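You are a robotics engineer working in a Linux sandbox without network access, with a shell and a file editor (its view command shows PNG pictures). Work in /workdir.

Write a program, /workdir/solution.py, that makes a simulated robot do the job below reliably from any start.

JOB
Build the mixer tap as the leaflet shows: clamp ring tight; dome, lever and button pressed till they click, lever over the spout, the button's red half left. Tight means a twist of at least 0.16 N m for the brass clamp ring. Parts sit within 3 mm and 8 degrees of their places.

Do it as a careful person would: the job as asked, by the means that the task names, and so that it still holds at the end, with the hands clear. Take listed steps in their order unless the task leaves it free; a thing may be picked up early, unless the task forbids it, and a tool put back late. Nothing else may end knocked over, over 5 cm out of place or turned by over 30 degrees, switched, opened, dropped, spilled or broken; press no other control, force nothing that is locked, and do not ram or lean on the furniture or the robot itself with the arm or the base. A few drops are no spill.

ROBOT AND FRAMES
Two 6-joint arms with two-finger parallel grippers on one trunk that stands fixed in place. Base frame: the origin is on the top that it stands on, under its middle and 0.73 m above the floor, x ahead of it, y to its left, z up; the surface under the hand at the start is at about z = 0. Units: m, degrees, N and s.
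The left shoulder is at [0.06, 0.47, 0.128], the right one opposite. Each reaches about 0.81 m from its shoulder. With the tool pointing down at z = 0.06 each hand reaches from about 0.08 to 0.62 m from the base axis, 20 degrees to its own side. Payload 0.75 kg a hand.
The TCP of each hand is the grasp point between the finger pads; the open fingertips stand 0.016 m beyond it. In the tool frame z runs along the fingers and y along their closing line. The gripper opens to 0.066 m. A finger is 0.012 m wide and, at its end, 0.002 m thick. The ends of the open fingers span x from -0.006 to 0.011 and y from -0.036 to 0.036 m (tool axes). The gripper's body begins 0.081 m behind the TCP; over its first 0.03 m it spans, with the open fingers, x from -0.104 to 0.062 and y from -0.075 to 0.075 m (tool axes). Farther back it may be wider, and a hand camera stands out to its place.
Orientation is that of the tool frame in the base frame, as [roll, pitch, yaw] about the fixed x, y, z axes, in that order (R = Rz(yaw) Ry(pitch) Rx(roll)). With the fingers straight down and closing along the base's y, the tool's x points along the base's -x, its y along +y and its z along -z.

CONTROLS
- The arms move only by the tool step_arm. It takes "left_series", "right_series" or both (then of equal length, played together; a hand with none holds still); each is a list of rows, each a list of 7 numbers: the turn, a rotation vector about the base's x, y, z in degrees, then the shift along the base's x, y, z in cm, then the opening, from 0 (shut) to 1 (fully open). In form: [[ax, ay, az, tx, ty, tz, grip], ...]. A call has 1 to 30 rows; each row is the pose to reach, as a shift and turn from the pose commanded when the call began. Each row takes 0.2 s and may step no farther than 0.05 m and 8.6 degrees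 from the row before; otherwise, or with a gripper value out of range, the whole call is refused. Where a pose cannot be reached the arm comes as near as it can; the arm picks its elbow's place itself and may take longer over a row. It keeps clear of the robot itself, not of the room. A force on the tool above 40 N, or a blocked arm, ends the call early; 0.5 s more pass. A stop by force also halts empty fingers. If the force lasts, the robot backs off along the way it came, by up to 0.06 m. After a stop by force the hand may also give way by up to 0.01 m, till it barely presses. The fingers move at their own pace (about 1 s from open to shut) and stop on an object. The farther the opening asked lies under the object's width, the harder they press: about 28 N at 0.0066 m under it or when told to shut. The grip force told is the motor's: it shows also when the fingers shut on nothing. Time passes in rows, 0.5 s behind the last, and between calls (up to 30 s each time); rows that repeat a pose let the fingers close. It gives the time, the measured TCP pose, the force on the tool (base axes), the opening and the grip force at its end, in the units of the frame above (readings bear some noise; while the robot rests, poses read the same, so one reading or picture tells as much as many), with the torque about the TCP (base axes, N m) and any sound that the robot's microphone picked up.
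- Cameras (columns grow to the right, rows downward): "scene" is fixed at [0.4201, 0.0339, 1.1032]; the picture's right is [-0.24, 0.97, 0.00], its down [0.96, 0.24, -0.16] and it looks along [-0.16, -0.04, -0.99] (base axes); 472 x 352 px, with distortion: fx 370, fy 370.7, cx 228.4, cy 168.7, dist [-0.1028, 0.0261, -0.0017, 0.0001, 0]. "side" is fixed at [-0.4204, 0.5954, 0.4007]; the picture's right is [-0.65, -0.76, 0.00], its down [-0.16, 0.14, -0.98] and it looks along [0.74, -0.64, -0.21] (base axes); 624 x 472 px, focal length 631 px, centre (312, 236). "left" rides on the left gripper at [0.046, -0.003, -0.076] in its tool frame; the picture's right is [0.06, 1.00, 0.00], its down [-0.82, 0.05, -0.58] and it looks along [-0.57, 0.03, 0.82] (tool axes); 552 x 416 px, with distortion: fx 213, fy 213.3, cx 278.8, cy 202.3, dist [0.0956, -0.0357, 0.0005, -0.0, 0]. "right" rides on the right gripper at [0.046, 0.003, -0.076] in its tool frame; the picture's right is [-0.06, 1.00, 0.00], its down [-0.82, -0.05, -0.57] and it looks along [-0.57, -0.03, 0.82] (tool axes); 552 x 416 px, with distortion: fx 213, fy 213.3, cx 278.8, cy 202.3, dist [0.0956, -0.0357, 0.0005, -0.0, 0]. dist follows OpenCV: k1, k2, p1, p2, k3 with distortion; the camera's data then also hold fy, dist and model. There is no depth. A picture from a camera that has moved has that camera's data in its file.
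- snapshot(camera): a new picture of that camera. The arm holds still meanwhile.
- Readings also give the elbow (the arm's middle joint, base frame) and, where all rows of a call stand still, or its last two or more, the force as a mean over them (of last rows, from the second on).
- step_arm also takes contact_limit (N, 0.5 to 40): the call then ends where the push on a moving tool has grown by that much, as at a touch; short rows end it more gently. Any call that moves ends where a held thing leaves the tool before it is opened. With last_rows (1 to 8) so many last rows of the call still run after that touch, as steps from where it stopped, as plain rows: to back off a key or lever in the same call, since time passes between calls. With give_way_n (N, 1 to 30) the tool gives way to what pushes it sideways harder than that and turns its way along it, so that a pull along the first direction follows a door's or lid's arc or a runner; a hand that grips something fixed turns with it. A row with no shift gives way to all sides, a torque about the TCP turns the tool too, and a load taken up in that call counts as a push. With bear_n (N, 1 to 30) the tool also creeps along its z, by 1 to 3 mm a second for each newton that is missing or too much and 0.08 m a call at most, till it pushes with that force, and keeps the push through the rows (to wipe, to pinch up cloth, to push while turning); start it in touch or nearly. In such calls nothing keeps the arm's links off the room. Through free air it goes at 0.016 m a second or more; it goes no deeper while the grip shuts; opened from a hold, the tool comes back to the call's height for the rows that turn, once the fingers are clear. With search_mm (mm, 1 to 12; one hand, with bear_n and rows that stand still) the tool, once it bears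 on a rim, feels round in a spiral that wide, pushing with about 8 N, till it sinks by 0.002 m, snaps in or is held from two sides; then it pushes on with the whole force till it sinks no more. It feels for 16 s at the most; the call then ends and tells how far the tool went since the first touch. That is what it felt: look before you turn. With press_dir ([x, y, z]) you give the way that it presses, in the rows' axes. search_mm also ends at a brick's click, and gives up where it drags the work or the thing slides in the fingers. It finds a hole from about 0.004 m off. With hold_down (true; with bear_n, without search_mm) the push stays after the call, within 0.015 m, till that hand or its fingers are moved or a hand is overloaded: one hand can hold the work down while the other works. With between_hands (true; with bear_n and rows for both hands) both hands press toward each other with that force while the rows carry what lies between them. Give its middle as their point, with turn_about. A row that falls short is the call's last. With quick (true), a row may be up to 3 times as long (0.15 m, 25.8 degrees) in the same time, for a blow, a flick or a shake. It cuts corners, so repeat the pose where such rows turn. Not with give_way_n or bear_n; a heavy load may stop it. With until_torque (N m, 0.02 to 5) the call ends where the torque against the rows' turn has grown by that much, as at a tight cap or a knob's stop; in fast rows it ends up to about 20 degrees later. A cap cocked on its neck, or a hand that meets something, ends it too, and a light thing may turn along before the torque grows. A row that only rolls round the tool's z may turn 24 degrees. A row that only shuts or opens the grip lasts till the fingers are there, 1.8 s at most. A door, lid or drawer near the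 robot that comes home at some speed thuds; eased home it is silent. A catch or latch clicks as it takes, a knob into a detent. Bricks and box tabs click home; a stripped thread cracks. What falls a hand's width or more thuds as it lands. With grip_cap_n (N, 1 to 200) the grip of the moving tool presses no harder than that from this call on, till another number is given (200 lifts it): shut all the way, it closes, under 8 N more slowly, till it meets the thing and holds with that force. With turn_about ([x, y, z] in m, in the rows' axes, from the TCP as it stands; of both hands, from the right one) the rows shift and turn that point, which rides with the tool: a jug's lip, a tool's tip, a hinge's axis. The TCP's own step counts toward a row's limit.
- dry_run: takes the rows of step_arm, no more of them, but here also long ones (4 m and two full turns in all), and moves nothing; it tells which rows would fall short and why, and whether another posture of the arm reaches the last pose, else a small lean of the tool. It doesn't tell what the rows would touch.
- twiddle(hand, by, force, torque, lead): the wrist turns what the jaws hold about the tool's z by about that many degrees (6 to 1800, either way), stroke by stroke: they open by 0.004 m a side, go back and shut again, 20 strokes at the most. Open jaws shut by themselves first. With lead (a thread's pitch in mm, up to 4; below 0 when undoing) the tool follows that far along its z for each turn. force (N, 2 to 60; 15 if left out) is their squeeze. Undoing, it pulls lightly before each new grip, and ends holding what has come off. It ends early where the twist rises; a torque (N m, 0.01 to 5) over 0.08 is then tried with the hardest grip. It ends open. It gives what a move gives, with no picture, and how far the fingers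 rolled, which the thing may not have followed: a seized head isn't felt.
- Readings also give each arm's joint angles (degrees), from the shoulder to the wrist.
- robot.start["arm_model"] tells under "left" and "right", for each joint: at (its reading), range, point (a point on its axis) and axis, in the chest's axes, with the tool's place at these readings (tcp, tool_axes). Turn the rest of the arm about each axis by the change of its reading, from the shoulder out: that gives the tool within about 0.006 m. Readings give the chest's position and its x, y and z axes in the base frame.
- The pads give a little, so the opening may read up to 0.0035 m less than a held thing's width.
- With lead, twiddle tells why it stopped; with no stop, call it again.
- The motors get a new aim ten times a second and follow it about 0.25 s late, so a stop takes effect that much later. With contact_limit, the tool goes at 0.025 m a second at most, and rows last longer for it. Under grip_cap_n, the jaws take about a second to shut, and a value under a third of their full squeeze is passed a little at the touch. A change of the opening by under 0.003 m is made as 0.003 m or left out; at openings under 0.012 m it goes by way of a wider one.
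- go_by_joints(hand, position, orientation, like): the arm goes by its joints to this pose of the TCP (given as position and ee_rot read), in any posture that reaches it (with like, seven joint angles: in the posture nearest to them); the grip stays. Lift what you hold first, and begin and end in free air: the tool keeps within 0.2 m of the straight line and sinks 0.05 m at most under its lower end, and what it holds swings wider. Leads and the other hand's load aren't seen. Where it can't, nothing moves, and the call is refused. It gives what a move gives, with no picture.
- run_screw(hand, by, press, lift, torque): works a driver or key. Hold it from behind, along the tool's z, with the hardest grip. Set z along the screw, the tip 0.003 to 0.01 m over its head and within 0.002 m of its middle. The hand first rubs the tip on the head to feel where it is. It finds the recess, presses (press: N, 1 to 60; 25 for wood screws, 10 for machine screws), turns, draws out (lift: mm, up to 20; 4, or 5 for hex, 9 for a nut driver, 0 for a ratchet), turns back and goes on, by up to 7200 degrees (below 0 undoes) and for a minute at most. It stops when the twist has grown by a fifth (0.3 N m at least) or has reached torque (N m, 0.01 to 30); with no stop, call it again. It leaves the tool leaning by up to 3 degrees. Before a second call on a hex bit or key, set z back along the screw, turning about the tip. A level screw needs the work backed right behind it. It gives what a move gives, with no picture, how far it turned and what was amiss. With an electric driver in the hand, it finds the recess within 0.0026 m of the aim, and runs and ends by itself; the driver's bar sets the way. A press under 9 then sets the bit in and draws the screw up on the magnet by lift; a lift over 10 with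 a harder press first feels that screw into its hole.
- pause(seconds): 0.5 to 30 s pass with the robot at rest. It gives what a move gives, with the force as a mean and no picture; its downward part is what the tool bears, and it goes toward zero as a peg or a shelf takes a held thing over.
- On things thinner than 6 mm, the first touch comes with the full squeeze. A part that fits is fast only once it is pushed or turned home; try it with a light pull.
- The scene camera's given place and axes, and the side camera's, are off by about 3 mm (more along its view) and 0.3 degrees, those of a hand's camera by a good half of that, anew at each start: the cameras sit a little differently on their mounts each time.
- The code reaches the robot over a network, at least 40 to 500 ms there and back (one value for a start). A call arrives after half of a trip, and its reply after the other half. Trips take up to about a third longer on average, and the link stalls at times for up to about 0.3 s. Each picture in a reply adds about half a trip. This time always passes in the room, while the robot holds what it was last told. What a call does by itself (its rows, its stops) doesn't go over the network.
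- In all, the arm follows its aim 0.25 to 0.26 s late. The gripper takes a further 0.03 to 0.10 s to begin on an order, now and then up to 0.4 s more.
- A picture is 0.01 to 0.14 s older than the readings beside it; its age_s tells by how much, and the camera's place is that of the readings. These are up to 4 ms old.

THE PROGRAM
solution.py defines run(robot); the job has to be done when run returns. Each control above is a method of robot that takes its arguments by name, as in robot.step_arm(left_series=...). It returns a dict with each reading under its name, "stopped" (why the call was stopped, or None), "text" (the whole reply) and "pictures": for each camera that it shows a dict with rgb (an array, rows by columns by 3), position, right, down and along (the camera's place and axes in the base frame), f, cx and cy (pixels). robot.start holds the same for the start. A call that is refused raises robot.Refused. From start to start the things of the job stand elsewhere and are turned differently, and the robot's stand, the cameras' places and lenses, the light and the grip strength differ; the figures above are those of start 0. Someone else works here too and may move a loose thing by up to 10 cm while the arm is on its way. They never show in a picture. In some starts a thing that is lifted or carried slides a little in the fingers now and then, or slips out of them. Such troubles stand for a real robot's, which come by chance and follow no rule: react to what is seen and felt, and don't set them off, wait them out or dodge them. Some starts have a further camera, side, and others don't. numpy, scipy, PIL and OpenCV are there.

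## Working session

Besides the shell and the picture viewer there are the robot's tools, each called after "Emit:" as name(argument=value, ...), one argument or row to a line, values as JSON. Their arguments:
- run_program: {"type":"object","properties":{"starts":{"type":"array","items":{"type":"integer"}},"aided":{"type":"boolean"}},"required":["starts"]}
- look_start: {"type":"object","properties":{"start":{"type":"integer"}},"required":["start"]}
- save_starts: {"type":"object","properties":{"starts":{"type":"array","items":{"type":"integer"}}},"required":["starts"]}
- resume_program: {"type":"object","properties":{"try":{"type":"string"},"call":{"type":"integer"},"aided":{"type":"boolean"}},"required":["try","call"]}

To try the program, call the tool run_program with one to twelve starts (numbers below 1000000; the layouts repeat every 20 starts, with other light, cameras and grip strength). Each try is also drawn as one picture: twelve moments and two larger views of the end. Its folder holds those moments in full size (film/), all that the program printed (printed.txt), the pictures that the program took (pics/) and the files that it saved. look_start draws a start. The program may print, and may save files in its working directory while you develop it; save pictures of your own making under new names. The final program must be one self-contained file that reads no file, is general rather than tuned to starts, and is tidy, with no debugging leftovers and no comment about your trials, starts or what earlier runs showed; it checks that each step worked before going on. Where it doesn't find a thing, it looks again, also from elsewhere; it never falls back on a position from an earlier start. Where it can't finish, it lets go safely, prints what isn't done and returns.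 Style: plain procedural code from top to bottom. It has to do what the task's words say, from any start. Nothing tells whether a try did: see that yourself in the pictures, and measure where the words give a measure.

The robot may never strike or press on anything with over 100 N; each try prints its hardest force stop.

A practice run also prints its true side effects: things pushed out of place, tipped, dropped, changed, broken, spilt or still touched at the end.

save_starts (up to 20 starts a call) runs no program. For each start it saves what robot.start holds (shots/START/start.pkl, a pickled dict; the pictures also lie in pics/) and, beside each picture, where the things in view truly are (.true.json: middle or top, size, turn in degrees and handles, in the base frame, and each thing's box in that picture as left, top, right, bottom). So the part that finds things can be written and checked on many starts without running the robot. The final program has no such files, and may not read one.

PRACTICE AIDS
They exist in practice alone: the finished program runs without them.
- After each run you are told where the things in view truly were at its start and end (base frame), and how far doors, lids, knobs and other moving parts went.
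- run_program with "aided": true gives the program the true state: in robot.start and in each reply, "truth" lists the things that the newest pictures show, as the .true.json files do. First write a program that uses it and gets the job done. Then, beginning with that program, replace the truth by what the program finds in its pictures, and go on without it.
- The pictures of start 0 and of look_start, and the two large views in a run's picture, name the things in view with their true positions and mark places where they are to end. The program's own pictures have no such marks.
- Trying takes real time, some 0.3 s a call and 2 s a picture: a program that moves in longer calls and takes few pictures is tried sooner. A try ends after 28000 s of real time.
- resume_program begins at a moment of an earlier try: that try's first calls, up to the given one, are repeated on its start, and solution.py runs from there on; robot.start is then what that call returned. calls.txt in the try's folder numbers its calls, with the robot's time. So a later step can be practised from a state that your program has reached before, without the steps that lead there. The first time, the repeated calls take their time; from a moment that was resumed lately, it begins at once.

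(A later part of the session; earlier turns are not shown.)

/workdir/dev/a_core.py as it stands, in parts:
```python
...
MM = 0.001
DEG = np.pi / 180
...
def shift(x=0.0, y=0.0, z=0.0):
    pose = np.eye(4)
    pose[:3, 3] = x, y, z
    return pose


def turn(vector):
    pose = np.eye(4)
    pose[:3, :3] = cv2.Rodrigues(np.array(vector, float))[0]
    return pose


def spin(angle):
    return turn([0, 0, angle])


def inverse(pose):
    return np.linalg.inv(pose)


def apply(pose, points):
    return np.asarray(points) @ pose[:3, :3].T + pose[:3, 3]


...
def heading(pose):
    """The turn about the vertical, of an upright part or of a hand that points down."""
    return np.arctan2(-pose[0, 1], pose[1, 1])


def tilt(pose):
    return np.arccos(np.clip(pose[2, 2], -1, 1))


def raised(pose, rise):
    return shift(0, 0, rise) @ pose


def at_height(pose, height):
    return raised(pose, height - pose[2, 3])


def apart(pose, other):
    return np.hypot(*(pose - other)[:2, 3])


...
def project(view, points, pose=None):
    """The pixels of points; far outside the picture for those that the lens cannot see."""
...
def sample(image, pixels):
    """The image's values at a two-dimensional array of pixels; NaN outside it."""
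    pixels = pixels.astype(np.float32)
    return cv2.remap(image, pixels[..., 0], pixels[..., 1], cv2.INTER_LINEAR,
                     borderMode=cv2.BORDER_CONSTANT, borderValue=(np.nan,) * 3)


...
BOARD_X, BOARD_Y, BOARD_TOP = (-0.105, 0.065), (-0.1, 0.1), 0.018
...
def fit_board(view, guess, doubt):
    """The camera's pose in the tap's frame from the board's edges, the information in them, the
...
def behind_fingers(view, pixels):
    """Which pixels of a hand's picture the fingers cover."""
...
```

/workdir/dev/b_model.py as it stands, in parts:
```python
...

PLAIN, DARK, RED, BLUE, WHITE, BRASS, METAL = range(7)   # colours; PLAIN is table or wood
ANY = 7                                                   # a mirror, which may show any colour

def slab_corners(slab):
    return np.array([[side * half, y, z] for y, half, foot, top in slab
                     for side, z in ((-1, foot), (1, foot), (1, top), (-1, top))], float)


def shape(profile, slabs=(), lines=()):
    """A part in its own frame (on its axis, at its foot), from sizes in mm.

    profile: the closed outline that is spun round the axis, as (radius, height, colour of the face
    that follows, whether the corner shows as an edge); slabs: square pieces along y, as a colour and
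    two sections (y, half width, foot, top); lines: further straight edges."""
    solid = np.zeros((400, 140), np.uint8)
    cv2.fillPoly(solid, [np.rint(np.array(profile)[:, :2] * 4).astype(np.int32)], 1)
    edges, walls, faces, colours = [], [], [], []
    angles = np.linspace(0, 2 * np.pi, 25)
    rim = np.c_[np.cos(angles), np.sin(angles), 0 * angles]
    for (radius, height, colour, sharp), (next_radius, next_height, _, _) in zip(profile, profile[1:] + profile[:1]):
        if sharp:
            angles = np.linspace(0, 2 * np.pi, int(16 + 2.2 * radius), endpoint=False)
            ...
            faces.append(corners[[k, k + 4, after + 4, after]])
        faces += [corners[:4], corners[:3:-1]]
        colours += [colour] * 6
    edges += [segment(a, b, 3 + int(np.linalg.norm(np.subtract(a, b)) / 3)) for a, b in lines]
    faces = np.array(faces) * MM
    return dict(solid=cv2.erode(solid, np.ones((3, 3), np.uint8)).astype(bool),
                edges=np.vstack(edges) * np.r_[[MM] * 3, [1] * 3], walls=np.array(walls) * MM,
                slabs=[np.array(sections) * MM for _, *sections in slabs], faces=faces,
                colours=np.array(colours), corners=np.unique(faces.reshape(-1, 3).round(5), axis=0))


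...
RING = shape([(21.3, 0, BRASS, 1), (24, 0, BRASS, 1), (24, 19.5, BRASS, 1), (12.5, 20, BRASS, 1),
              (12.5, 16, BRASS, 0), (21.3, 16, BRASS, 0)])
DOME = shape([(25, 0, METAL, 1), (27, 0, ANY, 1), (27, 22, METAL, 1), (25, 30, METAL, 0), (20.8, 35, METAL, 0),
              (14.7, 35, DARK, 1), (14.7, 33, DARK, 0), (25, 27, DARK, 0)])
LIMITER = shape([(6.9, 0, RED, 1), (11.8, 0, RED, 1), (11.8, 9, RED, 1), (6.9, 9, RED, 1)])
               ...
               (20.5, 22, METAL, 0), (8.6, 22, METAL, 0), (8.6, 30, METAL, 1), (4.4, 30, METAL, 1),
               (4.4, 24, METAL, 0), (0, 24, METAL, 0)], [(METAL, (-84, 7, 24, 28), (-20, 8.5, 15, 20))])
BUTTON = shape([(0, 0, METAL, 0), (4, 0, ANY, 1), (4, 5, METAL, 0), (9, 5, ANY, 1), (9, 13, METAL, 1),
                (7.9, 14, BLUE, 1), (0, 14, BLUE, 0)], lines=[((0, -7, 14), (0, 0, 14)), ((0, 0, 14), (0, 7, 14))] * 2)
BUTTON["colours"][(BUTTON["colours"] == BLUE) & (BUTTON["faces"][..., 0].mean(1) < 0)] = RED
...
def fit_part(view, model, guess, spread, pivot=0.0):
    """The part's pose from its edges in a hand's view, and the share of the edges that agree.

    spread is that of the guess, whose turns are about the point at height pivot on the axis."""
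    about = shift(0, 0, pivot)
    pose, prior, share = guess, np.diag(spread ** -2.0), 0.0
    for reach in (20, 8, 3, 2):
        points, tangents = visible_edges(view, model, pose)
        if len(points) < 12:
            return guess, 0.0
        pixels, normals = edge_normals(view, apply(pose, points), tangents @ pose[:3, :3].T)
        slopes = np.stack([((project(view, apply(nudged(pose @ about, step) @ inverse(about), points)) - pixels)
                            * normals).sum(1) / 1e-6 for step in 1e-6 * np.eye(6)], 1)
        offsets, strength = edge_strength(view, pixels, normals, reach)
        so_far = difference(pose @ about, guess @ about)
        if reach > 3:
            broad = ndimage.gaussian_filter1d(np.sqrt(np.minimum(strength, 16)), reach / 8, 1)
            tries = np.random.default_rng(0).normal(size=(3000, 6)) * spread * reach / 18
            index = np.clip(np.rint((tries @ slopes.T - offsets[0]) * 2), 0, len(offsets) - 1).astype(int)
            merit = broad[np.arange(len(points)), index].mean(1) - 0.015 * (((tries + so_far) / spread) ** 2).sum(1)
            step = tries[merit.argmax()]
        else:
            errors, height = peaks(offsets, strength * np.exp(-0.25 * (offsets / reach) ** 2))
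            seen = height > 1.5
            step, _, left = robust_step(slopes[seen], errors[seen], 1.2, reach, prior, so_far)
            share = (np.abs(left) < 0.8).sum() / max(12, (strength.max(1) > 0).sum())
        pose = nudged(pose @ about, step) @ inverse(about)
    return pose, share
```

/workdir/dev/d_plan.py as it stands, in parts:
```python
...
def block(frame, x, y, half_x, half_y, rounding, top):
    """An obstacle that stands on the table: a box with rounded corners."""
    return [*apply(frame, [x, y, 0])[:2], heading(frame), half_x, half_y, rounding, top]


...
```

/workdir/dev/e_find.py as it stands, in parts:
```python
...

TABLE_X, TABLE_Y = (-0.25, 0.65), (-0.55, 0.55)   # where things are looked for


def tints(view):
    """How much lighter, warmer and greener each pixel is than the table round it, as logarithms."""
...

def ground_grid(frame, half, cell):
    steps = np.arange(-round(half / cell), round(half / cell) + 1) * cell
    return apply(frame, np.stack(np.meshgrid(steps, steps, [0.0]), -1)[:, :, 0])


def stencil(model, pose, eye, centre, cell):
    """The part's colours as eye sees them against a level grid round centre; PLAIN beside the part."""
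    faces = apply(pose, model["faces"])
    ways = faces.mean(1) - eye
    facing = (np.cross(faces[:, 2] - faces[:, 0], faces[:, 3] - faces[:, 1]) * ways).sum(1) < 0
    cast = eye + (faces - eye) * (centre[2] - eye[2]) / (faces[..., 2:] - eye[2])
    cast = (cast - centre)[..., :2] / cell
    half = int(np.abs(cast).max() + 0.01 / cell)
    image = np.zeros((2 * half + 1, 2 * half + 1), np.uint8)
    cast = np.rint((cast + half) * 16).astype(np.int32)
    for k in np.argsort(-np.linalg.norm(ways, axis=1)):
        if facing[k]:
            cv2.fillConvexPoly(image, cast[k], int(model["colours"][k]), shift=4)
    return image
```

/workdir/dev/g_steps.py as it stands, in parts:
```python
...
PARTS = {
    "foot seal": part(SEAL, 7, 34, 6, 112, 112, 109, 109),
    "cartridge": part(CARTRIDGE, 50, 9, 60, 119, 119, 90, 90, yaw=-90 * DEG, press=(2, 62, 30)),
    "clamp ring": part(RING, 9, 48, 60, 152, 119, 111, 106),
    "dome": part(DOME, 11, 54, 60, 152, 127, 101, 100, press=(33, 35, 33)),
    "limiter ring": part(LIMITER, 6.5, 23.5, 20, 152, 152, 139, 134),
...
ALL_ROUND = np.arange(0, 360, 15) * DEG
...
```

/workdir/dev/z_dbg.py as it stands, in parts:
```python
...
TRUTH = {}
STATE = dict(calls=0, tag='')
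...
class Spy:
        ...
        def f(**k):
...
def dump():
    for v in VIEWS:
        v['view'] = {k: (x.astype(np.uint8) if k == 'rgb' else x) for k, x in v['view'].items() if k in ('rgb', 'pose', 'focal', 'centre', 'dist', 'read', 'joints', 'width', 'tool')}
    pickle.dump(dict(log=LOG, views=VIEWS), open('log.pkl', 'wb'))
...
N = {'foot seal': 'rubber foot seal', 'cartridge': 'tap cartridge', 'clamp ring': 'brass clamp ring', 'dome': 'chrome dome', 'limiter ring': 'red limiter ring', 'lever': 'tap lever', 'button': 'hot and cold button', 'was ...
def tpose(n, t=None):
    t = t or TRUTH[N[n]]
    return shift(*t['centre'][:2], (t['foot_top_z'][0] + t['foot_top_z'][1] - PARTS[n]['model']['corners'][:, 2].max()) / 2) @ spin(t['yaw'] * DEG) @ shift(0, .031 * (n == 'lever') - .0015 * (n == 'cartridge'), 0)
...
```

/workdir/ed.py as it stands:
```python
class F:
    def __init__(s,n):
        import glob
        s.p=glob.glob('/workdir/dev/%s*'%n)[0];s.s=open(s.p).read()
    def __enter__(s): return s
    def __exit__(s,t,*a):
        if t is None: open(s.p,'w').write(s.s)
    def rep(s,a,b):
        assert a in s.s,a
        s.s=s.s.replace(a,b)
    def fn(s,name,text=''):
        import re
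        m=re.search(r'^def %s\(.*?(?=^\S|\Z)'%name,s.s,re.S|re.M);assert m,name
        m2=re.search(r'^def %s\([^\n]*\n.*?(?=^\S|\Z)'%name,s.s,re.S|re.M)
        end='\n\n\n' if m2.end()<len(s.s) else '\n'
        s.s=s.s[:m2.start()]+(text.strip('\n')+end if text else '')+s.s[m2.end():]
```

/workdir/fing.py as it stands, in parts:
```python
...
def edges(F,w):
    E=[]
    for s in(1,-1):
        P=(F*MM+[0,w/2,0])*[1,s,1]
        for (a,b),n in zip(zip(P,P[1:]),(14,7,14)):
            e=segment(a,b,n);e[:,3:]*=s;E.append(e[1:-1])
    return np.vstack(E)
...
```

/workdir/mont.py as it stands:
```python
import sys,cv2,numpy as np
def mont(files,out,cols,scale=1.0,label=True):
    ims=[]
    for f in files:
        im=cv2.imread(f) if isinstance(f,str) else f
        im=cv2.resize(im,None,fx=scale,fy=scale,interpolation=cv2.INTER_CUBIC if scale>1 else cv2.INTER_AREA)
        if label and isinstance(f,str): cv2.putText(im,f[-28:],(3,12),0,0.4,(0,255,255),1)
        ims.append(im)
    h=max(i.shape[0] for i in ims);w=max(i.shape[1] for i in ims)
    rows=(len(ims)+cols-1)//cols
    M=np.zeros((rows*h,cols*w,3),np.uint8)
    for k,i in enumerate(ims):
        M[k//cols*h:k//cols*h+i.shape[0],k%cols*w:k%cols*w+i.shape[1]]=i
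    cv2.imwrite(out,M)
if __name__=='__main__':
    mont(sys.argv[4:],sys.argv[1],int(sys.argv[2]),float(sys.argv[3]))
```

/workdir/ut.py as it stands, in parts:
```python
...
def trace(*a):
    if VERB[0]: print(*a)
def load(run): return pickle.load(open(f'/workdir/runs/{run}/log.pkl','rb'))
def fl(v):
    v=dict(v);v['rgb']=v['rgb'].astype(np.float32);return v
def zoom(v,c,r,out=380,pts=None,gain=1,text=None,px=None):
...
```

```bash
cd /workdir && python3 - <<'EOF'
from ed import F
with F('b_') as f:
    f.rep('''PLAIN, DARK, RED, BLUE, WHITE, BRASS, METAL = range(7)   # colours; PLAIN is table or wood
ANY = 7                                                   # a mirror, which may show any colour''','''PLAIN, DARK, RED, BLUE, BRASS, GREY = range(6)   # colours; PLAIN is table or wood
ANY = 6                                           # a mirror, which may show any colour''')
    f.s=f.s.replace('WHITE','GREY').replace('METAL','GREY')
    f.fn('leeway','''
def leeway(shifts, turns, frame=np.eye(4)):
    """The spread of a pose along and about a frame's axes, from millimetres and degrees."""
    return np.kron(np.eye(2), frame[:3, :3]) * np.r_[np.multiply(shifts, MM), np.multiply(turns, DEG)]
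''')
    f.rep('guess, np.diag(spread ** -2.0), 0.0','guess, np.linalg.inv(spread @ spread.T), 0.0')
    f.rep('size=(3000, 6)) * spread * reach / 18','size=(3000, 6)) @ spread.T * reach / 18')
    f.rep('''            merit = broad[np.arange(len(points)), index].mean(1) - 0.015 * (((tries + so_far) / spread) ** 2).sum(1)
            step = tries[merit.argmax()]''','''            oddness = ((tries + so_far) @ prior * (tries + so_far)).sum(1)
            step = tries[(broad[np.arange(len(points)), index].mean(1) - 0.015 * oddness).argmax()]''')
    f.rep('def shape(profile, slabs=(), lines=()):','def shape(profile, slabs=(), lines=(), rests=(90,)):')
    f.rep('lines: further straight edges."""','lines: further straight edges; rests: the angles, in\n    degrees about y, at which it can lie when it has fallen."""')
    f.rep('''                colours=np.array(colours), corners''','''                rests=np.array(rests) * DEG, colours=np.array(colours), corners''')
    f.rep('(21.3, 16, BRASS, 0)])','(21.3, 16, BRASS, 0)], rests=(90, 180))')
    f.rep('(25, 27, DARK, 0)])','(25, 27, DARK, 0)], rests=(90, 180))')
    f.rep('(-20, 8.5, 15, 20))])','(-20, 8.5, 15, 20))],\n              rests=(90, -90, 146, -146, 180))')
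    f.rep('(0, 7, 14))] * 2)','(0, 7, 14))] * 2,\n               rests=(45, 90, 180))')
    f.rep('''ROD = shape([(0, 0, GREY, 0), (3, 0, ANY, 1), (3, 74, ANY, 0), (7, 77, ANY, 0), (7, 89, GREY, 1), (0, 90, GREY, 0)])''','''ROD = shape([(0, 0, GREY, 0), (3, 0, ANY, 1), (3, 74, ANY, 0), (7, 77, ANY, 0), (7, 89, GREY, 1), (0, 90, GREY, 0)],
            rests=(87,))''')
with F('e_') as f:
    f.fn('stencil','''
def stencil(model, pose, eye, centre, cell):
    """The part's colours as eye sees them against a level grid round centre, with a PLAIN margin."""
    faces = apply(pose, model["faces"])
    ways = faces.mean(1) - eye
    normals = np.cross(faces[:, 2] - faces[:, 0], faces[:, 3] - faces[:, 1])
    facing = (normals * ways).sum(1)
    mirrors_ceiling = ways[:, 2] * (normals ** 2).sum(1) > 2 * facing * normals[:, 2]
    colours = np.where((model["colours"] == ANY) & mirrors_ceiling, GREY, model["colours"])
    cast = (eye - centre + (faces - eye) * (centre[2] - eye[2]) / (faces[..., 2:] - eye[2]))[..., :2] / cell
    half = int(np.abs(cast).max() + MARGIN / cell) + 1
    image = np.zeros((2 * half + 1, 2 * half + 1), np.uint8)
    cast = np.rint((cast + half) * 16).astype(np.int32)
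    for k in np.argsort(-np.linalg.norm(ways, axis=1)):
        if facing[k] < 0:
            cv2.fillConvexPoly(image, cast[k], int(colours[k]), shift=4)
    image[cv2.distanceTransform(np.uint8(image == PLAIN), cv2.DIST_L2, 3) > MARGIN / cell] = ANY
    return image


def likeness(view, model, pose, reach):
    """How well the picture shows the part's colours (1 at best) at each place of a grid round the pose."""
    eye, middle = view["pose"][:3, 3], apply(pose, model["corners"].mean(0))
    cell = np.clip(0.5 * np.linalg.norm(eye - middle) / view["focal"][0], 0.5 * MM, 1.5 * MM)
    image = stencil(model, pose, eye, middle, cell)
    steps = round(reach / cell)
    pixels = project(view, ground_grid(shift(*middle), (steps + len(image) // 2) * cell, cell))
    scores = 0.0
    for colour in set(image.ravel()) - {ANY}:
        weights = np.float32(image == colour)
        weights /= -weights.sum() if colour == PLAIN else ((image != PLAIN) & (image != ANY)).sum()
        shown = np.nan_to_num(sample(colours_in(view)[colour], pixels))
        scores = scores + cv2.matchTemplate(shown, weights, cv2.TM_CCORR)
    return scores.ravel(), ground_grid(shift(*pose[:3, 3]), steps * cell, cell).reshape(-1, 3)
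''')
    f.rep('''def ground_grid''','''def ramp(values, none, full):
    return np.clip((values - none) / (full - none), 0, 1)


def colours_in(view):
    """For each colour, how far each pixel has it; for PLAIN, how far it has any of the others."""
    if "colours" not in view:
        light, warm, green = np.moveaxis(tints(view), 2, 0)
        dull = ramp(warm, 0.55, 0.42) * ramp(np.abs(green), 0.09, 0.05)
        colours = {RED: ramp(green, -0.08, -0.28), BLUE: ramp(warm, -0.05, -0.25), BRASS: ramp(green, 0.09, 0.17),
                   DARK: ramp(np.minimum(warm, 0.25) - light, 0.25, 0.55) * dull,
                   GREY: np.maximum(ramp(warm, 0.06, 0.16) * ramp(light, -0.25, -0.05), ramp(light, 0.25, 0.45)) * dull}
        colours[PLAIN] = np.max(list(colours.values()), axis=0)
        colours["wood"] = ramp(warm, 0.4, 0.6) * ramp(np.abs(green - 0.06), 0.08, 0.04)
        colours["table"] = ramp(np.abs(warm), 0.16, 0.06) * ramp(np.abs(light), 0.6, 0.3)
        if "tool" in view:
            free = ~behind_fingers(view, np.indices(light.shape[::-1]).T)
            colours = {name: shown * free for name, shown in colours.items()}
        view["colours"] = colours
    return view["colours"]


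def ground_grid''')
    f.rep('''# where things are looked for
''','''# where things are looked for
MARGIN = 0.007   # of bare table or wood that is expected round a part
''')
    f.s+='''

def find_patch(view, evidence, height, inner, outer):
    """The frame in which the evidence is highest in an inner rectangle and lowest in the rest of an
    outer one (each as two corners), on a level at that height; and the contrast between them."""
    cell, best = 0.004, (-np.inf, None)
    half = np.abs(outer).max()
    spots = ground_grid(np.eye(4), half, cell)[..., :2]
    inside, around = (np.all((spots > low) & (spots < high), axis=2) for low, high in (inner, outer))
    around &= ~inside
    weights = np.float32(inside / inside.sum() - around / around.sum())
    for yaw in np.arange(-30, 31, 1.5) * DEG:
        frame = shift(0.35, 0, height) @ spin(yaw)
        shown = np.nan_to_num(sample(evidence, project(view, ground_grid(frame, 0.32 + half, cell))))
        scores = cv2.matchTemplate(shown, weights, cv2.TM_CCORR).ravel()
        if scores.max() > best[0]:
            best = scores.max(), shift(*ground_grid(frame, 0.32, cell).reshape(-1, 3)[scores.argmax()]) @ spin(yaw)
    return at_height(best[1], 0), best[0]


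def find_tap(view):
    """The tap's frame by its board; None if the view does not show it."""
    low, high = np.array([BOARD_X, BOARD_Y]).T
    tap, contrast = find_patch(view, colours_in(view)["wood"] - colours_in(view)["table"], BOARD_TOP,
                               (low, high), (low - 0.023, high + 0.023))
    if contrast < 0.6:
        return None
    guess = inverse(tap) @ view["pose"]
    spread = leeway((4, 4, 3), (0.1, 0.1, 2))
    spread[:3, 5] = np.cross([0, 0, spread[5, 5]], guess[:3, 3])
    pose, _, _, count = fit_board(view, guess, spread @ spread.T)
    trace("tap", contrast, count)
    tap = view["pose"] @ inverse(pose)
    return shift(*tap[:2, 3]) @ spin(heading(tap)) if count >= 35 else None


def find_leaflet(view):
    """The leaflet, which leans back from its foot, as obstacles; none if the view does not show it."""
    foot, contrast = find_patch(view, colours_in(view)[GREY] - colours_in(view)["table"], 0.0,
                                ((0, -0.21), (0.02, 0.21)), ((-0.02, -0.26), (0.02, 0.26)))
    trace("leaflet", contrast, foot[:2, 3] / MM, heading(foot) / DEG)
    return [block(foot, 0.1 + back, 0, 0.1, 0.215, 0, 1.43 * back + 0.02)
            for back in np.arange(0, 0.19, 0.015)] if contrast > 0.9 else []
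'''
EOF
cat >> ut.py <<'EOF'
exec(open('/workdir/dev/z_dbg.py').read().split('finally: dump()')[1]);TRUTH={};STATE={}
def tr(V,n):
    t=[t for t in V['truth'] or [] if t['name']==N.get(n,n)]
    return t[0] if t else None
EOF
cat > t2.py <<'EOF'
from ut import *
import time
for d in sorted(glob.glob('runs/01[3-6]_*')):
    Vs=load(d[5:])['views'];V=Vs[0];v=fl(V['view']);tap=Vs[2]['arm']['tap']
    out=[]
    import ut;ut.trace=lambda *a:out.extend([round(float(x),2) if np.ndim(x)==0 and not isinstance(x,str) else x for x in a])
    t0=time.time();t=find_tap(v);find_leaflet(v);l=tr(V,'mixer tap leaflet')
    F=shift(*l['centre'][:2])@spin((l['yaw']+90)*DEG)@shift(-.097) if l else np.eye(4)
    print(d[5:],(t-tap)[:2,3]*1000,'%.2f'%(heading(t)/DEG),*out,'true',F[:2,3]*1000,round(heading(F)/DEG),'%.1fs'%(time.time()-t0))
EOF
python3 t2.py | tr -s ' '
```

```text
013_start0 [4. 8.7] -0.45 tap 1.48 210.0 leaflet 1.77 [513.1 20.6] 3.0 true [0. 0.] 0 0.4s
013_start2 [ 2.1 -0.2] -0.10 tap 1.48 156.0 leaflet 1.81 [365. 94.8] -9.0 true [367.2 90.2] -9 0.4s
014_start1 [4.2 2.9] -0.03 tap 1.51 205.0 leaflet 1.77 [583.7 61.9] -1.5 true [0. 0.] 0 0.4s
014_start12 [ 7.8 -6.6] 0.22 tap 1.45 208.0 leaflet 1.77 [426. 44.] -0.0 true [0. 0.] 0 0.4s
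014_start14 [ 6.1 -7.2] -0.17 tap 1.53 208.0 leaflet 1.82 [569.5 -15.5] -3.0 true [0. 0.] 0 0.4s
014_start15 [0.4 1.1] 0.22 tap 1.47 175.0 leaflet 1.76 [489.8 144.4] -1.5 true [491. 138.7] -1 0.4s
014_start6 [2.3 4.2] 0.35 tap 1.48 163.0 leaflet 1.83 [386. 92.] -0.0 true [384. 87.] 0 0.4s
014_start8 [7. 4.8] 0.15 tap 1.42 204.0 leaflet 1.81 [533.1 97.7] 3.0 true [0. 0.] 0 0.4s
015_start40 [ 5.5 -5.8] -0.01 tap 1.49 212.0 leaflet 1.79 [517.8 8.8] 3.0 true [0. 0.] 0 0.4s
015_start41 [3.2 3.1] -0.12 tap 1.52 208.0 leaflet 1.82 [582.1 72. ] -3.0 true [0. 0.] 0 0.4s
015_start42 [7.6 2.4] 0.12 tap 1.44 202.0 leaflet 1.82 [369.6 98.1] -9.0 true [367.2 90.2] -9 0.4s
015_start43 [ 2.5 -2.3] 0.06 tap 1.51 204.0 leaflet 1.76 [350.9 120.1] 1.5 true [354.1 121.6] 2 0.4s
015_start44 [-0.2 -0.9] -0.28 tap 1.46 163.0 leaflet 1.78 [459.8 45.8] 3.0 true [0. 0.] 0 0.4s
015_start45 [-5.7 4.9] 0.04 tap 1.48 170.0 leaflet 1.79 [487.3 91.1] 4.5 true [0. 0.] 0 0.4s
015_start46 [-0.7 -5.3] 0.08 tap 1.54 207.0 leaflet 1.8 [378. 80.] -0.0 true [384. 87.] 0 0.4s
015_start47 [-2. 6.7] -0.20 tap 1.43 199.0 leaflet 1.78 [544.2 -73.1] -1.5 true [0. 0.] 0 0.4s
015_start48 [-8.3 2.2] 0.06 tap 1.45 158.0 leaflet 1.8 [520.9 101.1] 3.0 true [0. 0.] 0 0.4s
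015_start49 [-3.2 -5.6] -0.33 tap 1.58 178.0 leaflet 1.86 [433.6 58.7] 4.5 true [0. 0.] 0 0.4s
016_start50 [ 5.4 -0.9] -0.15 tap 1.56 206.0 leaflet 1.85 [385.3 -10.8] -4.5 true [0. 0.] 0 0.4s
016_start51 [-3.7 -0.3] -0.20 tap 1.36 152.0 leaflet 1.77 [326. 56.] -0.0 true [337. 54.] 0 0.4s
016_start52 [ 1.9 -0.5] 0.25 tap 1.47 208.0 leaflet 1.76 [420.9 41.9] 1.5 true [0. 0.] 0 0.4s
016_start53 [-5.3 -5.5] -0.08 tap 1.5 191.0 leaflet 1.8 [580. -74.] 1.5 true [0. 0.] 0 0.4s
016_start54 [-0.7 -0.2] 0.14 tap 1.5 182.0 leaflet 1.82 [561.7 -11.1] -3.0 true [0. 0.] 0 0.4s
016_start55 [-2.6 -0.5] 0.16 tap 1.53 210.0 leaflet 1.76 [482. 132.] -0.0 true [491. 138.7] -1 0.4s
016_start56 [ 4.9 -2.8] -0.25 tap 1.54 203.0 leaflet 1.74 [491. 95.3] 10.5 true [492.8 100.5] 11 0.4s
016_start57 [-0.8 -4.9] -0.24 tap 1.51 164.0 leaflet 1.76 [538.2 -7.1] 1.5 true [0. 0.] 0 0.4s
016_start58 [-1.4 -1.5] 0.14 tap 1.42 174.0 leaflet 1.81 [454.3 141.8] -15.0 true [462.3 139.1] -15 0.4s
016_start59 [-0.8 -0.1] 0.06 tap 1.52 206.0 leaflet 1.81 [488.4 88.4] -1.5 true [0. 0.] 0 0.4s
```

```bash
cd /workdir && cat >> dev/e_find.py <<'EOF'


def ground_at(room, points):
    x, y, _ = apply(inverse(room["tap"]), points).T
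    return BOARD_TOP * ((x > BOARD_X[0]) & (x < BOARD_X[1]) & (y > BOARD_Y[0]) & (y < BOARD_Y[1]))


def rest_poses(name, fallen):
    """The ways in which the part may stand, or lie, with its middle over the origin."""
    model, poses = PARTS[name]["model"], []
    for angle in [0.0, *model["rests"]] if fallen else [0.0]:
        for yaw in ALL_ROUND if name == "lever" or 0 < angle < np.pi else [0.0]:
            pose = spin(yaw) @ turn([0, angle, 0]) @ shift(0, 0, -model["corners"][:, 2].max() / 2)
            poses.append(raised(pose, -apply(pose, model["corners"])[:, 2].min()))
    if name == "waste rod":
        poses[0] = raised(poses[0], ROD_IN_STAND)
    return poses


def best_match(room, view, name, poses, point, reach):
    """The likeness and the pose of what looks most like the part near a point."""
    best = (-1.0, None)
    for level in set(ground_at(room, ground_grid(shift(*point), reach, reach).reshape(-1, 3))):
        for pose in poses:
            start = shift(*point[:2], level) @ pose
            scores, places = likeness(view, PARTS[name]["model"], start, reach)
            scores[ground_at(room, places - pose[:3, 3]) != level] = -1
            if scores.max() > best[0]:
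                best = scores.max(), shift(*(places[scores.argmax()] - start[:3, 3])) @ start
    return best


def sightings(room, view, name, fallen):
    """What may be the part anywhere in the view, as likeness and pose, the likeliest first."""
    found, poses, eye = [], rest_poses(name, fallen), view["pose"][:3, 3]
    for x in np.arange(*TABLE_X, 0.08):
        for y in np.arange(*TABLE_Y, 0.08):
            shown = np.nan_to_num(sample(colours_in(view)[PLAIN], project(view, ground_grid(shift(x, y), 0.06, 0.003))))
            if 0.004 < shown.mean() < 0.85 and np.hypot(x - eye[0], y - eye[1]) < 1.3 * eye[2]:
                found.append(best_match(room, view, name, poses, np.array([x, y, 0]), 0.041))
    return sorted((one for one in found if one[0] > 0.2), key=lambda one: -one[0])
EOF
sed -i 's/^MARGIN = 0.007.*/&\nROD_IN_STAND = 0.004   # the height of its foot/' dev/e_find.py
cat > t2.py <<'EOF'
from ut import *
import time
for d in sorted(glob.glob('runs/01[3-6]_*')):
    Vs=load(d[5:])['views'];V=Vs[0];v=fl(V['view']);tap=Vs[2]['arm']['tap']
    t0=time.time();t=find_tap(v);W=t@inverse(tap);room=dict(tap=t);o=''
    for n in PARTS:
        T=[tr(X,n) for X in Vs if tr(X,n)][0];T=W@tpose(n,T)
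        S=sightings(room,v,n,False)
        good=[s for s,p in S if apart(p,T)<.008]+[0];bad=[(s,p) for s,p in S if apart(p,T)>.02]+[(0,None)]
        o+=' | %s %2d %2d%s'%(n[:3],good[0]*100,bad[0][0]*100,'!' if bad[0][0]>=good[0] else ' ')
    print(d[-2:],o,'%.0fs'%(time.time()-t0))
EOF
python3 t2.py
```

```text
t0  | foo 64 32  | car 67 38  | cla  0  0! | dom 43 35  | lim 44  0  | lev 63 49  | but 20  0  | was 64 73! 14s
t2  | foo 64 33  | car 68 54  | cla 28  0  | dom 47 28  | lim 60  0  | lev 74 55  | but 27  0  | was 80 78  18s
t1  | foo 60 28  | car 77 51  | cla 35 24  | dom 49 35  | lim 29  0  | lev 73 51  | but 23  0  | was 75 71  15s
12  | foo 67 30  | car 66 47  | cla  0 37! | dom 48 36  | lim 52  0  | lev 67 51  | but  0  0! | was 69 80! 17s
14  | foo 66 29  | car 73 54  | cla 30 35! | dom 38 32  | lim 58  0  | lev 78 52  | but 23  0  | was 66 76! 16s
15  | foo 67 25  | car 66 55  | cla 27  0  | dom 41 33  | lim 55  0  | lev 73 52  | but 22  0  | was 75 74  15s
t6  | foo 67 29  | car 65 51  | cla 28 21  | dom  0 29! | lim 54  0  | lev 36 56! | but  0  0! | was 76 75  18s
t8  | foo  0 35! | car  0 52! | cla  0  0! | dom  0 37! | lim  0  0! | lev  0 57! | but  0  0! | was  0 73! 14s
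40  | foo 61 31  | car 64 49  | cla 28 23  | dom 36 31  | lim 48  0  | lev 64 50  | but 27  0  | was 56 64! 13s
41  | foo 65 33  | car 60 52  | cla 23 27! | dom 40 33  | lim 37  0  | lev 72 51  | but  0  0! | was 77 70  16s
42  | foo 56 36  | car 66 51  | cla 20 20  | dom 44 30  | lim 52  0  | lev 74 58  | but 23  0  | was 78 73  17s
43  | foo 61 34  | car 61 49  | cla  0  0! | dom 29 35! | lim 54  0  | lev 68 54  | but 21  0  | was 76 72  17s
44  | foo 65 34  | car 69 48  | cla  0  0! | dom 50 32  | lim 55  0  | lev 73 54  | but  0  0! | was 73 81! 18s
45  | foo 64 33  | car 70 49  | cla 20  0  | dom 38 34  | lim 51  0  | lev 67 55  | but 25  0  | was 70 74! 16s
46  | foo 64 35  | car 70 49  | cla 26 25  | dom  0 31! | lim 57  0  | lev 72 54  | but 23  0  | was 74 80! 17s
47  | foo 67 39  | car 55 40  | cla 33  0  | dom 47 33  | lim 43  0  | lev 69 47  | but  0  0! | was 64 78! 14s
48  | foo 65 36  | car 70 55  | cla  0 22! | dom  0 31! | lim 50  0  | lev 73 56  | but  0  0! | was 64 75! 15s
49  | foo 70 30  | car 74 53  | cla 32 24  | dom 48 32  | lim 63  0  | lev 66 52  | but 24  0  | was 85 72  20s
50  | foo 62 30  | car 76 53  | cla 25 31! | dom 53 32  | lim 56  0  | lev 65 54  | but 23  0  | was 82 76  20s
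51  | foo 65 30  | car 67 53  | cla 20  0  | dom  0 29! | lim 49  0  | lev 66 54  | but  0  0! | was 74 75! 15s
52  | foo 61 41  | car 66 49  | cla 24 27! | dom 54 35  | lim 47  0  | lev 66 53  | but  0  0! | was 75 72  13s
53  | foo 63 30  | car 67 54  | cla  0 22! | dom 42 33  | lim 47  0  | lev 72 53  | but 26  0  | was 76 75  11s
54  | foo 67 35  | car 73 51  | cla 28 23  | dom 39 34  | lim 59 23  | lev 79 52  | but 26  0  | was 77 77! 12s
55  | foo 62 34  | car 69 52  | cla  0 26! | dom 44 32  | lim 49  0  | lev 73 54  | but 23  0  | was 78 70  11s
56  | foo 70 32  | car 59 48  | cla 25 28! | dom 37 31  | lim 59  0  | lev 64 48  | but 24  0  | was 76 69  14s
57  | foo 68 33  | car 63 52  | cla 23  0  | dom 35 33  | lim 56  0  | lev 80 54  | but 24  0  | was 71 80! 16s
58  | foo 60 33  | car 53 51  | cla  0 20! | dom 39 33  | lim 52  0  | lev 75 54  | but  0  0! | was 76 73  13s
59  | foo 58 31  | car 68 53  | cla 30 26  | dom 49 32  | lim 52  0  | lev 72 53  | but  0  0! | was 77 78! 12s
```

```bash
cd /workdir && cat > t3.py <<'EOF'
from ut import *
ims=[];np.set_printoptions(precision=2)
for d in ['013_start0','015_start41','015_start44','016_start52','016_start58']:
    Vs=load(d)['views'];V=Vs[0];v=fl(V['view']);tap=Vs[2]['arm']['tap']
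    t=find_tap(v);W=t@inverse(tap);ti=tints(v)
    for n in PARTS:
        T=[tr(X,n) for X in Vs if tr(X,n)][0];T=W@tpose(n,T);h=PARTS[n]['model']['corners'][:,2].max()
        ims.append(zoom(v,apply(T,[0,0,h/2]),.05,180,gain=1.3))
        if n in('clamp ring','button'):
            x=sample(ti,project(v,ground_grid(raised(T,h),.025 if n!='button' else .012,.001))).reshape(-1,3);print(n,x.min(0),x.max(0))
mont(ims,'v/m.png',8,1)
EOF
python3 t3.py
```

```text
clamp ring [-0.92  0.   -0.05] [0.53 0.77 0.17]
button [-0.1  -0.21 -0.42] [ 0.11  0.68 -0.  ]
clamp ring [-1.18 -0.03 -0.02] [0.08 1.15 0.24]
button [-0.17 -0.2  -0.32] [0.18 0.56 0.  ]
clamp ring [-0.71 -0.02 -0.04] [0.09 1.06 0.19]
button [-0.1  -0.05 -0.29] [ 0.25  0.49 -0.  ]
clamp ring [-1.03 -0.   -0.03] [0.39 1.23 0.28]
button [-0.16  0.03 -0.13] [0.33 0.65 0.01]
clamp ring [-1.11 -0.02 -0.03] [0.05 1.14 0.2 ]
button [-0.05 -0.14 -0.34] [0.52 0.59 0.  ]
```

View /workdir/v/m.png

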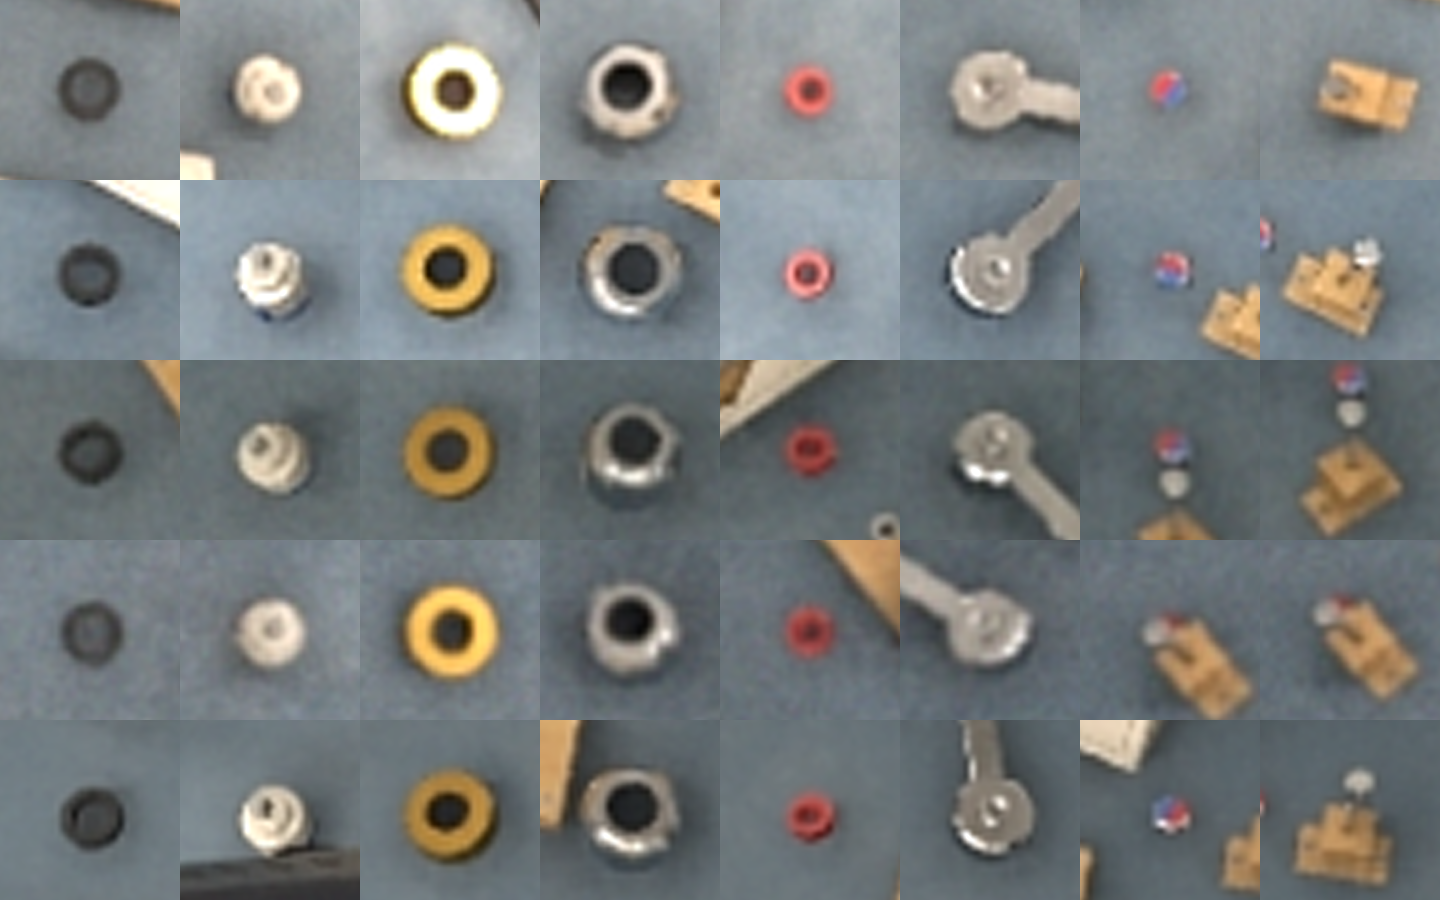

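```bash
cd /workdir && python3 - <<'EOF'
from ed import F
with F('e_') as f:
    f.fn('colours_in','''
def colours_in(view):
    """For each colour, how far each pixel has it; for PLAIN, how far it has any of the others."""
    if "colours" not in view:
        light, warm, green = np.moveaxis(tints(view), 2, 0)
        dull = ramp(ndimage.maximum_filter(warm, 3), 0.55, 0.42) * ramp(np.abs(green), 0.09, 0.05)
        colours = {RED: ramp(green, -0.08, -0.28) * ramp(warm, 0.1, 0.35), BLUE: ramp(warm + green, -0.06, -0.25),
                   BRASS: np.maximum(ramp(green, 0.08, 0.16), 0.8 * ramp(view["rgb"][..., :2].min(2), 230, 245)),
                   DARK: ramp(np.minimum(warm, 0.25) - light, 0.25, 0.55) * ramp(warm, 0.7, 0.5),
                   GREY: np.maximum(ramp(warm, 0.06, 0.16) * ramp(light, -0.25, -0.05), ramp(light, 0.25, 0.45)) * dull}
        colours[PLAIN] = np.max(list(colours.values()), axis=0)
        colours["wood"] = ramp(warm, 0.4, 0.6) * ramp(np.abs(green - 0.06), 0.08, 0.04)
        colours["table"] = ramp(np.abs(warm), 0.16, 0.06) * ramp(np.abs(light), 0.6, 0.3)
        if "tool" in view:
            free = ~behind_fingers(view, np.indices(light.shape[::-1]).T)
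            colours = {name: shown * free for name, shown in colours.items()}
        view["colours"] = colours
    return view["colours"]


def cleared(room, view, others=()):
    """The view with the tap, and these other parts, blanked out."""
    outlines = [apply(room["tap"] @ spin(-90 * DEG), slab_corners(slab) * MM) for slab in TAP_OUTLINE]
    outlines += [apply(pose, PARTS[name]["model"]["corners"]) for name, pose in room["places"].items()
                 if name in others or name in room["done"]]
    covered = np.zeros(view["rgb"].shape[:2], np.uint8)
    for points in outlines:
        pixels = project(view, points)
        if (pixels[:, 0] > -999).any():
            cv2.fillConvexPoly(covered, cv2.convexHull(np.int32(np.rint(pixels[pixels[:, 0] > -999]))), 1)
    free = ndimage.maximum_filter(covered, 3) == 0
    return dict(view, colours={name: shown * free for name, shown in colours_in(view).items()})
''')
    f.rep('ROD_IN_STAND =','''TAP_OUTLINE = [((-26, 26, 18, 112), (26, 26, 18, 112)), ((-122, 17, 62, 85), (0, 17, 62, 85)),
               ((0, 7, 18, 60), (57, 7, 18, 60))]   # body, spout and the rod's tube, as slabs
ROD_IN_STAND =''')
    f.rep('''    image[cv2.distanceTransform(np.uint8(image == PLAIN), cv2.DIST_L2, 3) > MARGIN / cell] = ANY
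''','''    image[ndimage.binary_fill_holes(image) & (image == PLAIN)] = model["hole"]
    beside = cv2.distanceTransform(np.uint8(image == PLAIN), cv2.DIST_L2, 3)
    image[(beside > MARGIN / cell) | (beside > 0) & (beside < 1.5)] = ANY
''')
    f.rep('cell = np.clip(0.5 * np.linalg.norm(eye - middle) / view["focal"][0], 0.5 * MM, 1.5 * MM)','cell = min(np.linalg.norm(eye - middle) / view["focal"][0], 1.5 * MM)')
with F('b_') as f:
    f.rep('rests=(90,)):','rests=(90,), hole=ANY):')
    f.rep('when it has fallen."""','when it has fallen; hole: the colour seen through it."""')
    f.rep('rests=np.array(rests) * DEG,','rests=np.array(rests) * DEG, hole=hole,')
    f.rep('rests=(90, 180))','rests=(90, 180), hole=DARK)')
EOF
cat > t2.py <<'EOF'
from ut import *
import time
from multiprocessing import Pool
cv2.setNumThreads(1)
def one(d):
    Vs=load(d[5:])['views'];V=Vs[0];v=fl(V['view']);tap=Vs[2]['arm']['tap']
    t0=time.time();t=find_tap(v);W=t@inverse(tap);room=dict(tap=t,places={},done=[]);o='';v=cleared(room,v)
    for n in list(PARTS)[:7]:
        T=[tr(X,n) for X in Vs if tr(X,n)][0];T=W@tpose(n,T)
        S=sightings(room,v,n,False)
        good=[s for s,p in S if apart(p,T)<.015]+[0];bad=[(s,p) for s,p in S if apart(p,T)>.04]+[(0,None)]
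        o+=' | %s %2d %2d%s'%(n[:3],good[0]*100,bad[0][0]*100,'!' if bad[0][0]>=good[0] else ' ')
    return d[-2:]+o+' %.0fs'%(time.time()-t0)
for o in Pool(2).map(one,sorted(glob.glob('runs/01[356]_*'))): print(o)
EOF
OMP_NUM_THREADS=1 python3 t2.py
cat > t3.py <<'EOF'
from ut import *
from multiprocessing import Pool
cv2.setNumThreads(1)
def one(d):
    out=[]
    for V in load(d[5:])['views']:
        n=V['tag']
        if n not in PARTS or not tr(V,n): continue
        room=dict(tap=V['arm']['tap'],places={},done=[]);v=cleared(room,fl(V['view']));T=tpose(n,tr(V,n))
        for m in PARTS:
            s,p=best_match(room,v,m,rest_poses(m,False),T[:3,3],.025);out.append((n,m,s,apart(p,T)*1000,d[-2:]))
        P=[p for p in rest_poses(n,True) if tilt(p)>.1]
        s,p=best_match(room,v,n,P,T[:3,3],.025);out.append((n,'fallen',s,0,d[-2:]))
    return out
R=sum(Pool(2).map(one,sorted(glob.glob('runs/01[56]_*'))),[])
for m in PARTS:
    own=np.array([r[2:4] for r in R if r[0]==m==r[1]])
    print(m,'own',np.sort(own[:,0])[[0,1,2,len(own)//2,-1]]*100,'err',np.percentile(own[:,1],[50,100]),'fallen %.0f'%max(r[2]*100 for r in R if r[0]==m and r[1]=='fallen'),'on others',{n[:3]:round(max(r[2]*100 for r in R if r[0]==n and r[1]==m)) for n in PARTS if n!=m})
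EOF
OMP_NUM_THREADS=1 python3 t3.py
```

```text
t0 | foo 79 44  | car 74 42  | cla  0  0! | dom 69 37  | lim 56 21  | lev 69 49  | but 26  0  11s
t2 | foo 80 54  | car 71 53  | cla 55  0  | dom 78 36  | lim 76  0  | lev 83 59  | but 33  0  13s
40 | foo 80 45  | car 73 41  | cla 53  0  | dom 63 33  | lim 62 20  | lev 70 51  | but 31  0  12s
41 | foo 81 47  | car 67 57  | cla 51  0  | dom 69 39  | lim 46  0  | lev 79 54  | but  0  0! 13s
42 | foo 82 49  | car 72 54  | cla 48  0  | dom 74 38  | lim 65  0  | lev 84 59  | but 25  0  13s
43 | foo 81 47  | car 71 54  | cla 45  0  | dom 55 40  | lim 67  0  | lev 75 56  | but  0  0! 15s
44 | foo 81 47  | car 76 52  | cla 43  0  | dom 75 40  | lim 66  0  | lev 81 55  | but  0  0! 19s
45 | foo 85 48  | car 78 55  | cla 41  0  | dom 70 42  | lim 63  0  | lev 75 56  | but 33  0  17s
46 | foo 87 49  | car 77 58  | cla 51  0  | dom  0 39! | lim 73  0  | lev 82 54  | but  0  0! 17s
47 | foo 86 56  | car 63 47  | cla 47 21  | dom 65 31  | lim 50 22  | lev 76 48  | but  0  0! 13s
48 | foo 82 49  | car 77 57  | cla 51  0  | dom 33 42! | lim 64  0  | lev 81 58  | but  0  0! 16s
49 | foo 84 43  | car 79 57  | cla 58  0  | dom 79 40  | lim 77  0  | lev 73 54  | but 22  0  16s
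50 | foo 84 42  | car 84 59  | cla 53  0  | dom 75 35  | lim 68 22  | lev 71 58  | but 22  0  16s
51 | foo 79 41  | car 73 57  | cla 38  0  | dom  0 37! | lim 63  0  | lev 71 55  | but  0  0! 16s
52 | foo 75 59  | car 78 47  | cla 47  0  | dom 79 43  | lim 59  0  | lev 74 58  | but  0  0! 18s
53 | foo 84 43  | car 73 56  | cla 43  0  | dom 69 40  | lim 63  0  | lev 82 54  | but 23  0  14s
54 | foo 86 48  | car 80 57  | cla 48  0  | dom 70 42  | lim 76 26  | lev 87 54  | but 26  0  14s
55 | foo 82 49  | car 79 60  | cla 42  0  | dom 77 39  | lim 66 20  | lev 81 54  | but 21  0  16s
56 | foo 87 44  | car 66 55  | cla 50  0  | dom 66 36  | lim 74 20  | lev 70 53  | but  0  0! 13s
57 | foo 85 48  | car 71 59  | cla 54  0  | dom 68 42  | lim 72  0  | lev 90 55  | but 31  0  14s
58 | foo 82 46  | car 59 55  | cla 49  0  | dom 61 40  | lim 67  0  | lev 83 59  | but  0  0! 15s
59 | foo 73 44  | car 77 53  | cla 45  0  | dom 76 41  | lim 67 20  | lev 84 56  | but  0  0! 15s
foot seal own [85.7 92.3 94.  96.7 98.6] err [1.  3.7] fallen 83 on others {'car': -5, 'cla': -4, 'dom': 5, 'lim': 15, 'lev': 2, 'but': 22, 'was': 20}
cartridge own [64.  77.7 78.  88.5 93.5] err [1.4 3.2] fallen 65 on others {'foo': 0, 'cla': -17, 'dom': 22, 'lim': 1, 'lev': 64, 'but': 6, 'was': 30}
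clamp ring own [68.2 78.7 79.  81.7 85. ] err [1.4 2.3] fallen 74 on others {'foo': 17, 'car': 2, 'dom': 29, 'lim': 6, 'lev': -3, 'but': 5, 'was': 6}
dome own [68.6 68.8 69.6 76.  86.7] err [2.8 4.4] fallen 52 on others {'foo': 29, 'car': 33, 'cla': 17, 'lim': 6, 'lev': 37, 'but': 7, 'was': 9}
limiter ring own [88.2 88.7 90.3 93.4 94.4] err [1.4 3.2] fallen 70 on others {'foo': -1, 'car': 0, 'cla': -19, 'dom': -10, 'lev': -1, 'but': 25, 'was': 10}
lever own [64.3 70.1 70.2 80.7 90.7] err [3.1 6.3] fallen 86 on others {'foo': 8, 'car': 55, 'cla': -2, 'dom': 29, 'lim': 11, 'but': 16, 'was': 21}
button own [11.7 12.2 16.3 22.7 53.4] err [2.1 8.5] fallen 59 on others {'foo': 0, 'car': 1, 'cla': -13, 'dom': -5, 'lim': 3, 'lev': -1, 'was': 8}
waste rod own [89.3 89.4 89.8 91.1 94.3] err [1.1 2.1] fallen 33 on others {'foo': 85, 'car': 69, 'cla': 75, 'dom': 47, 'lim': 73, 'lev': 69, 'but': 70}
```

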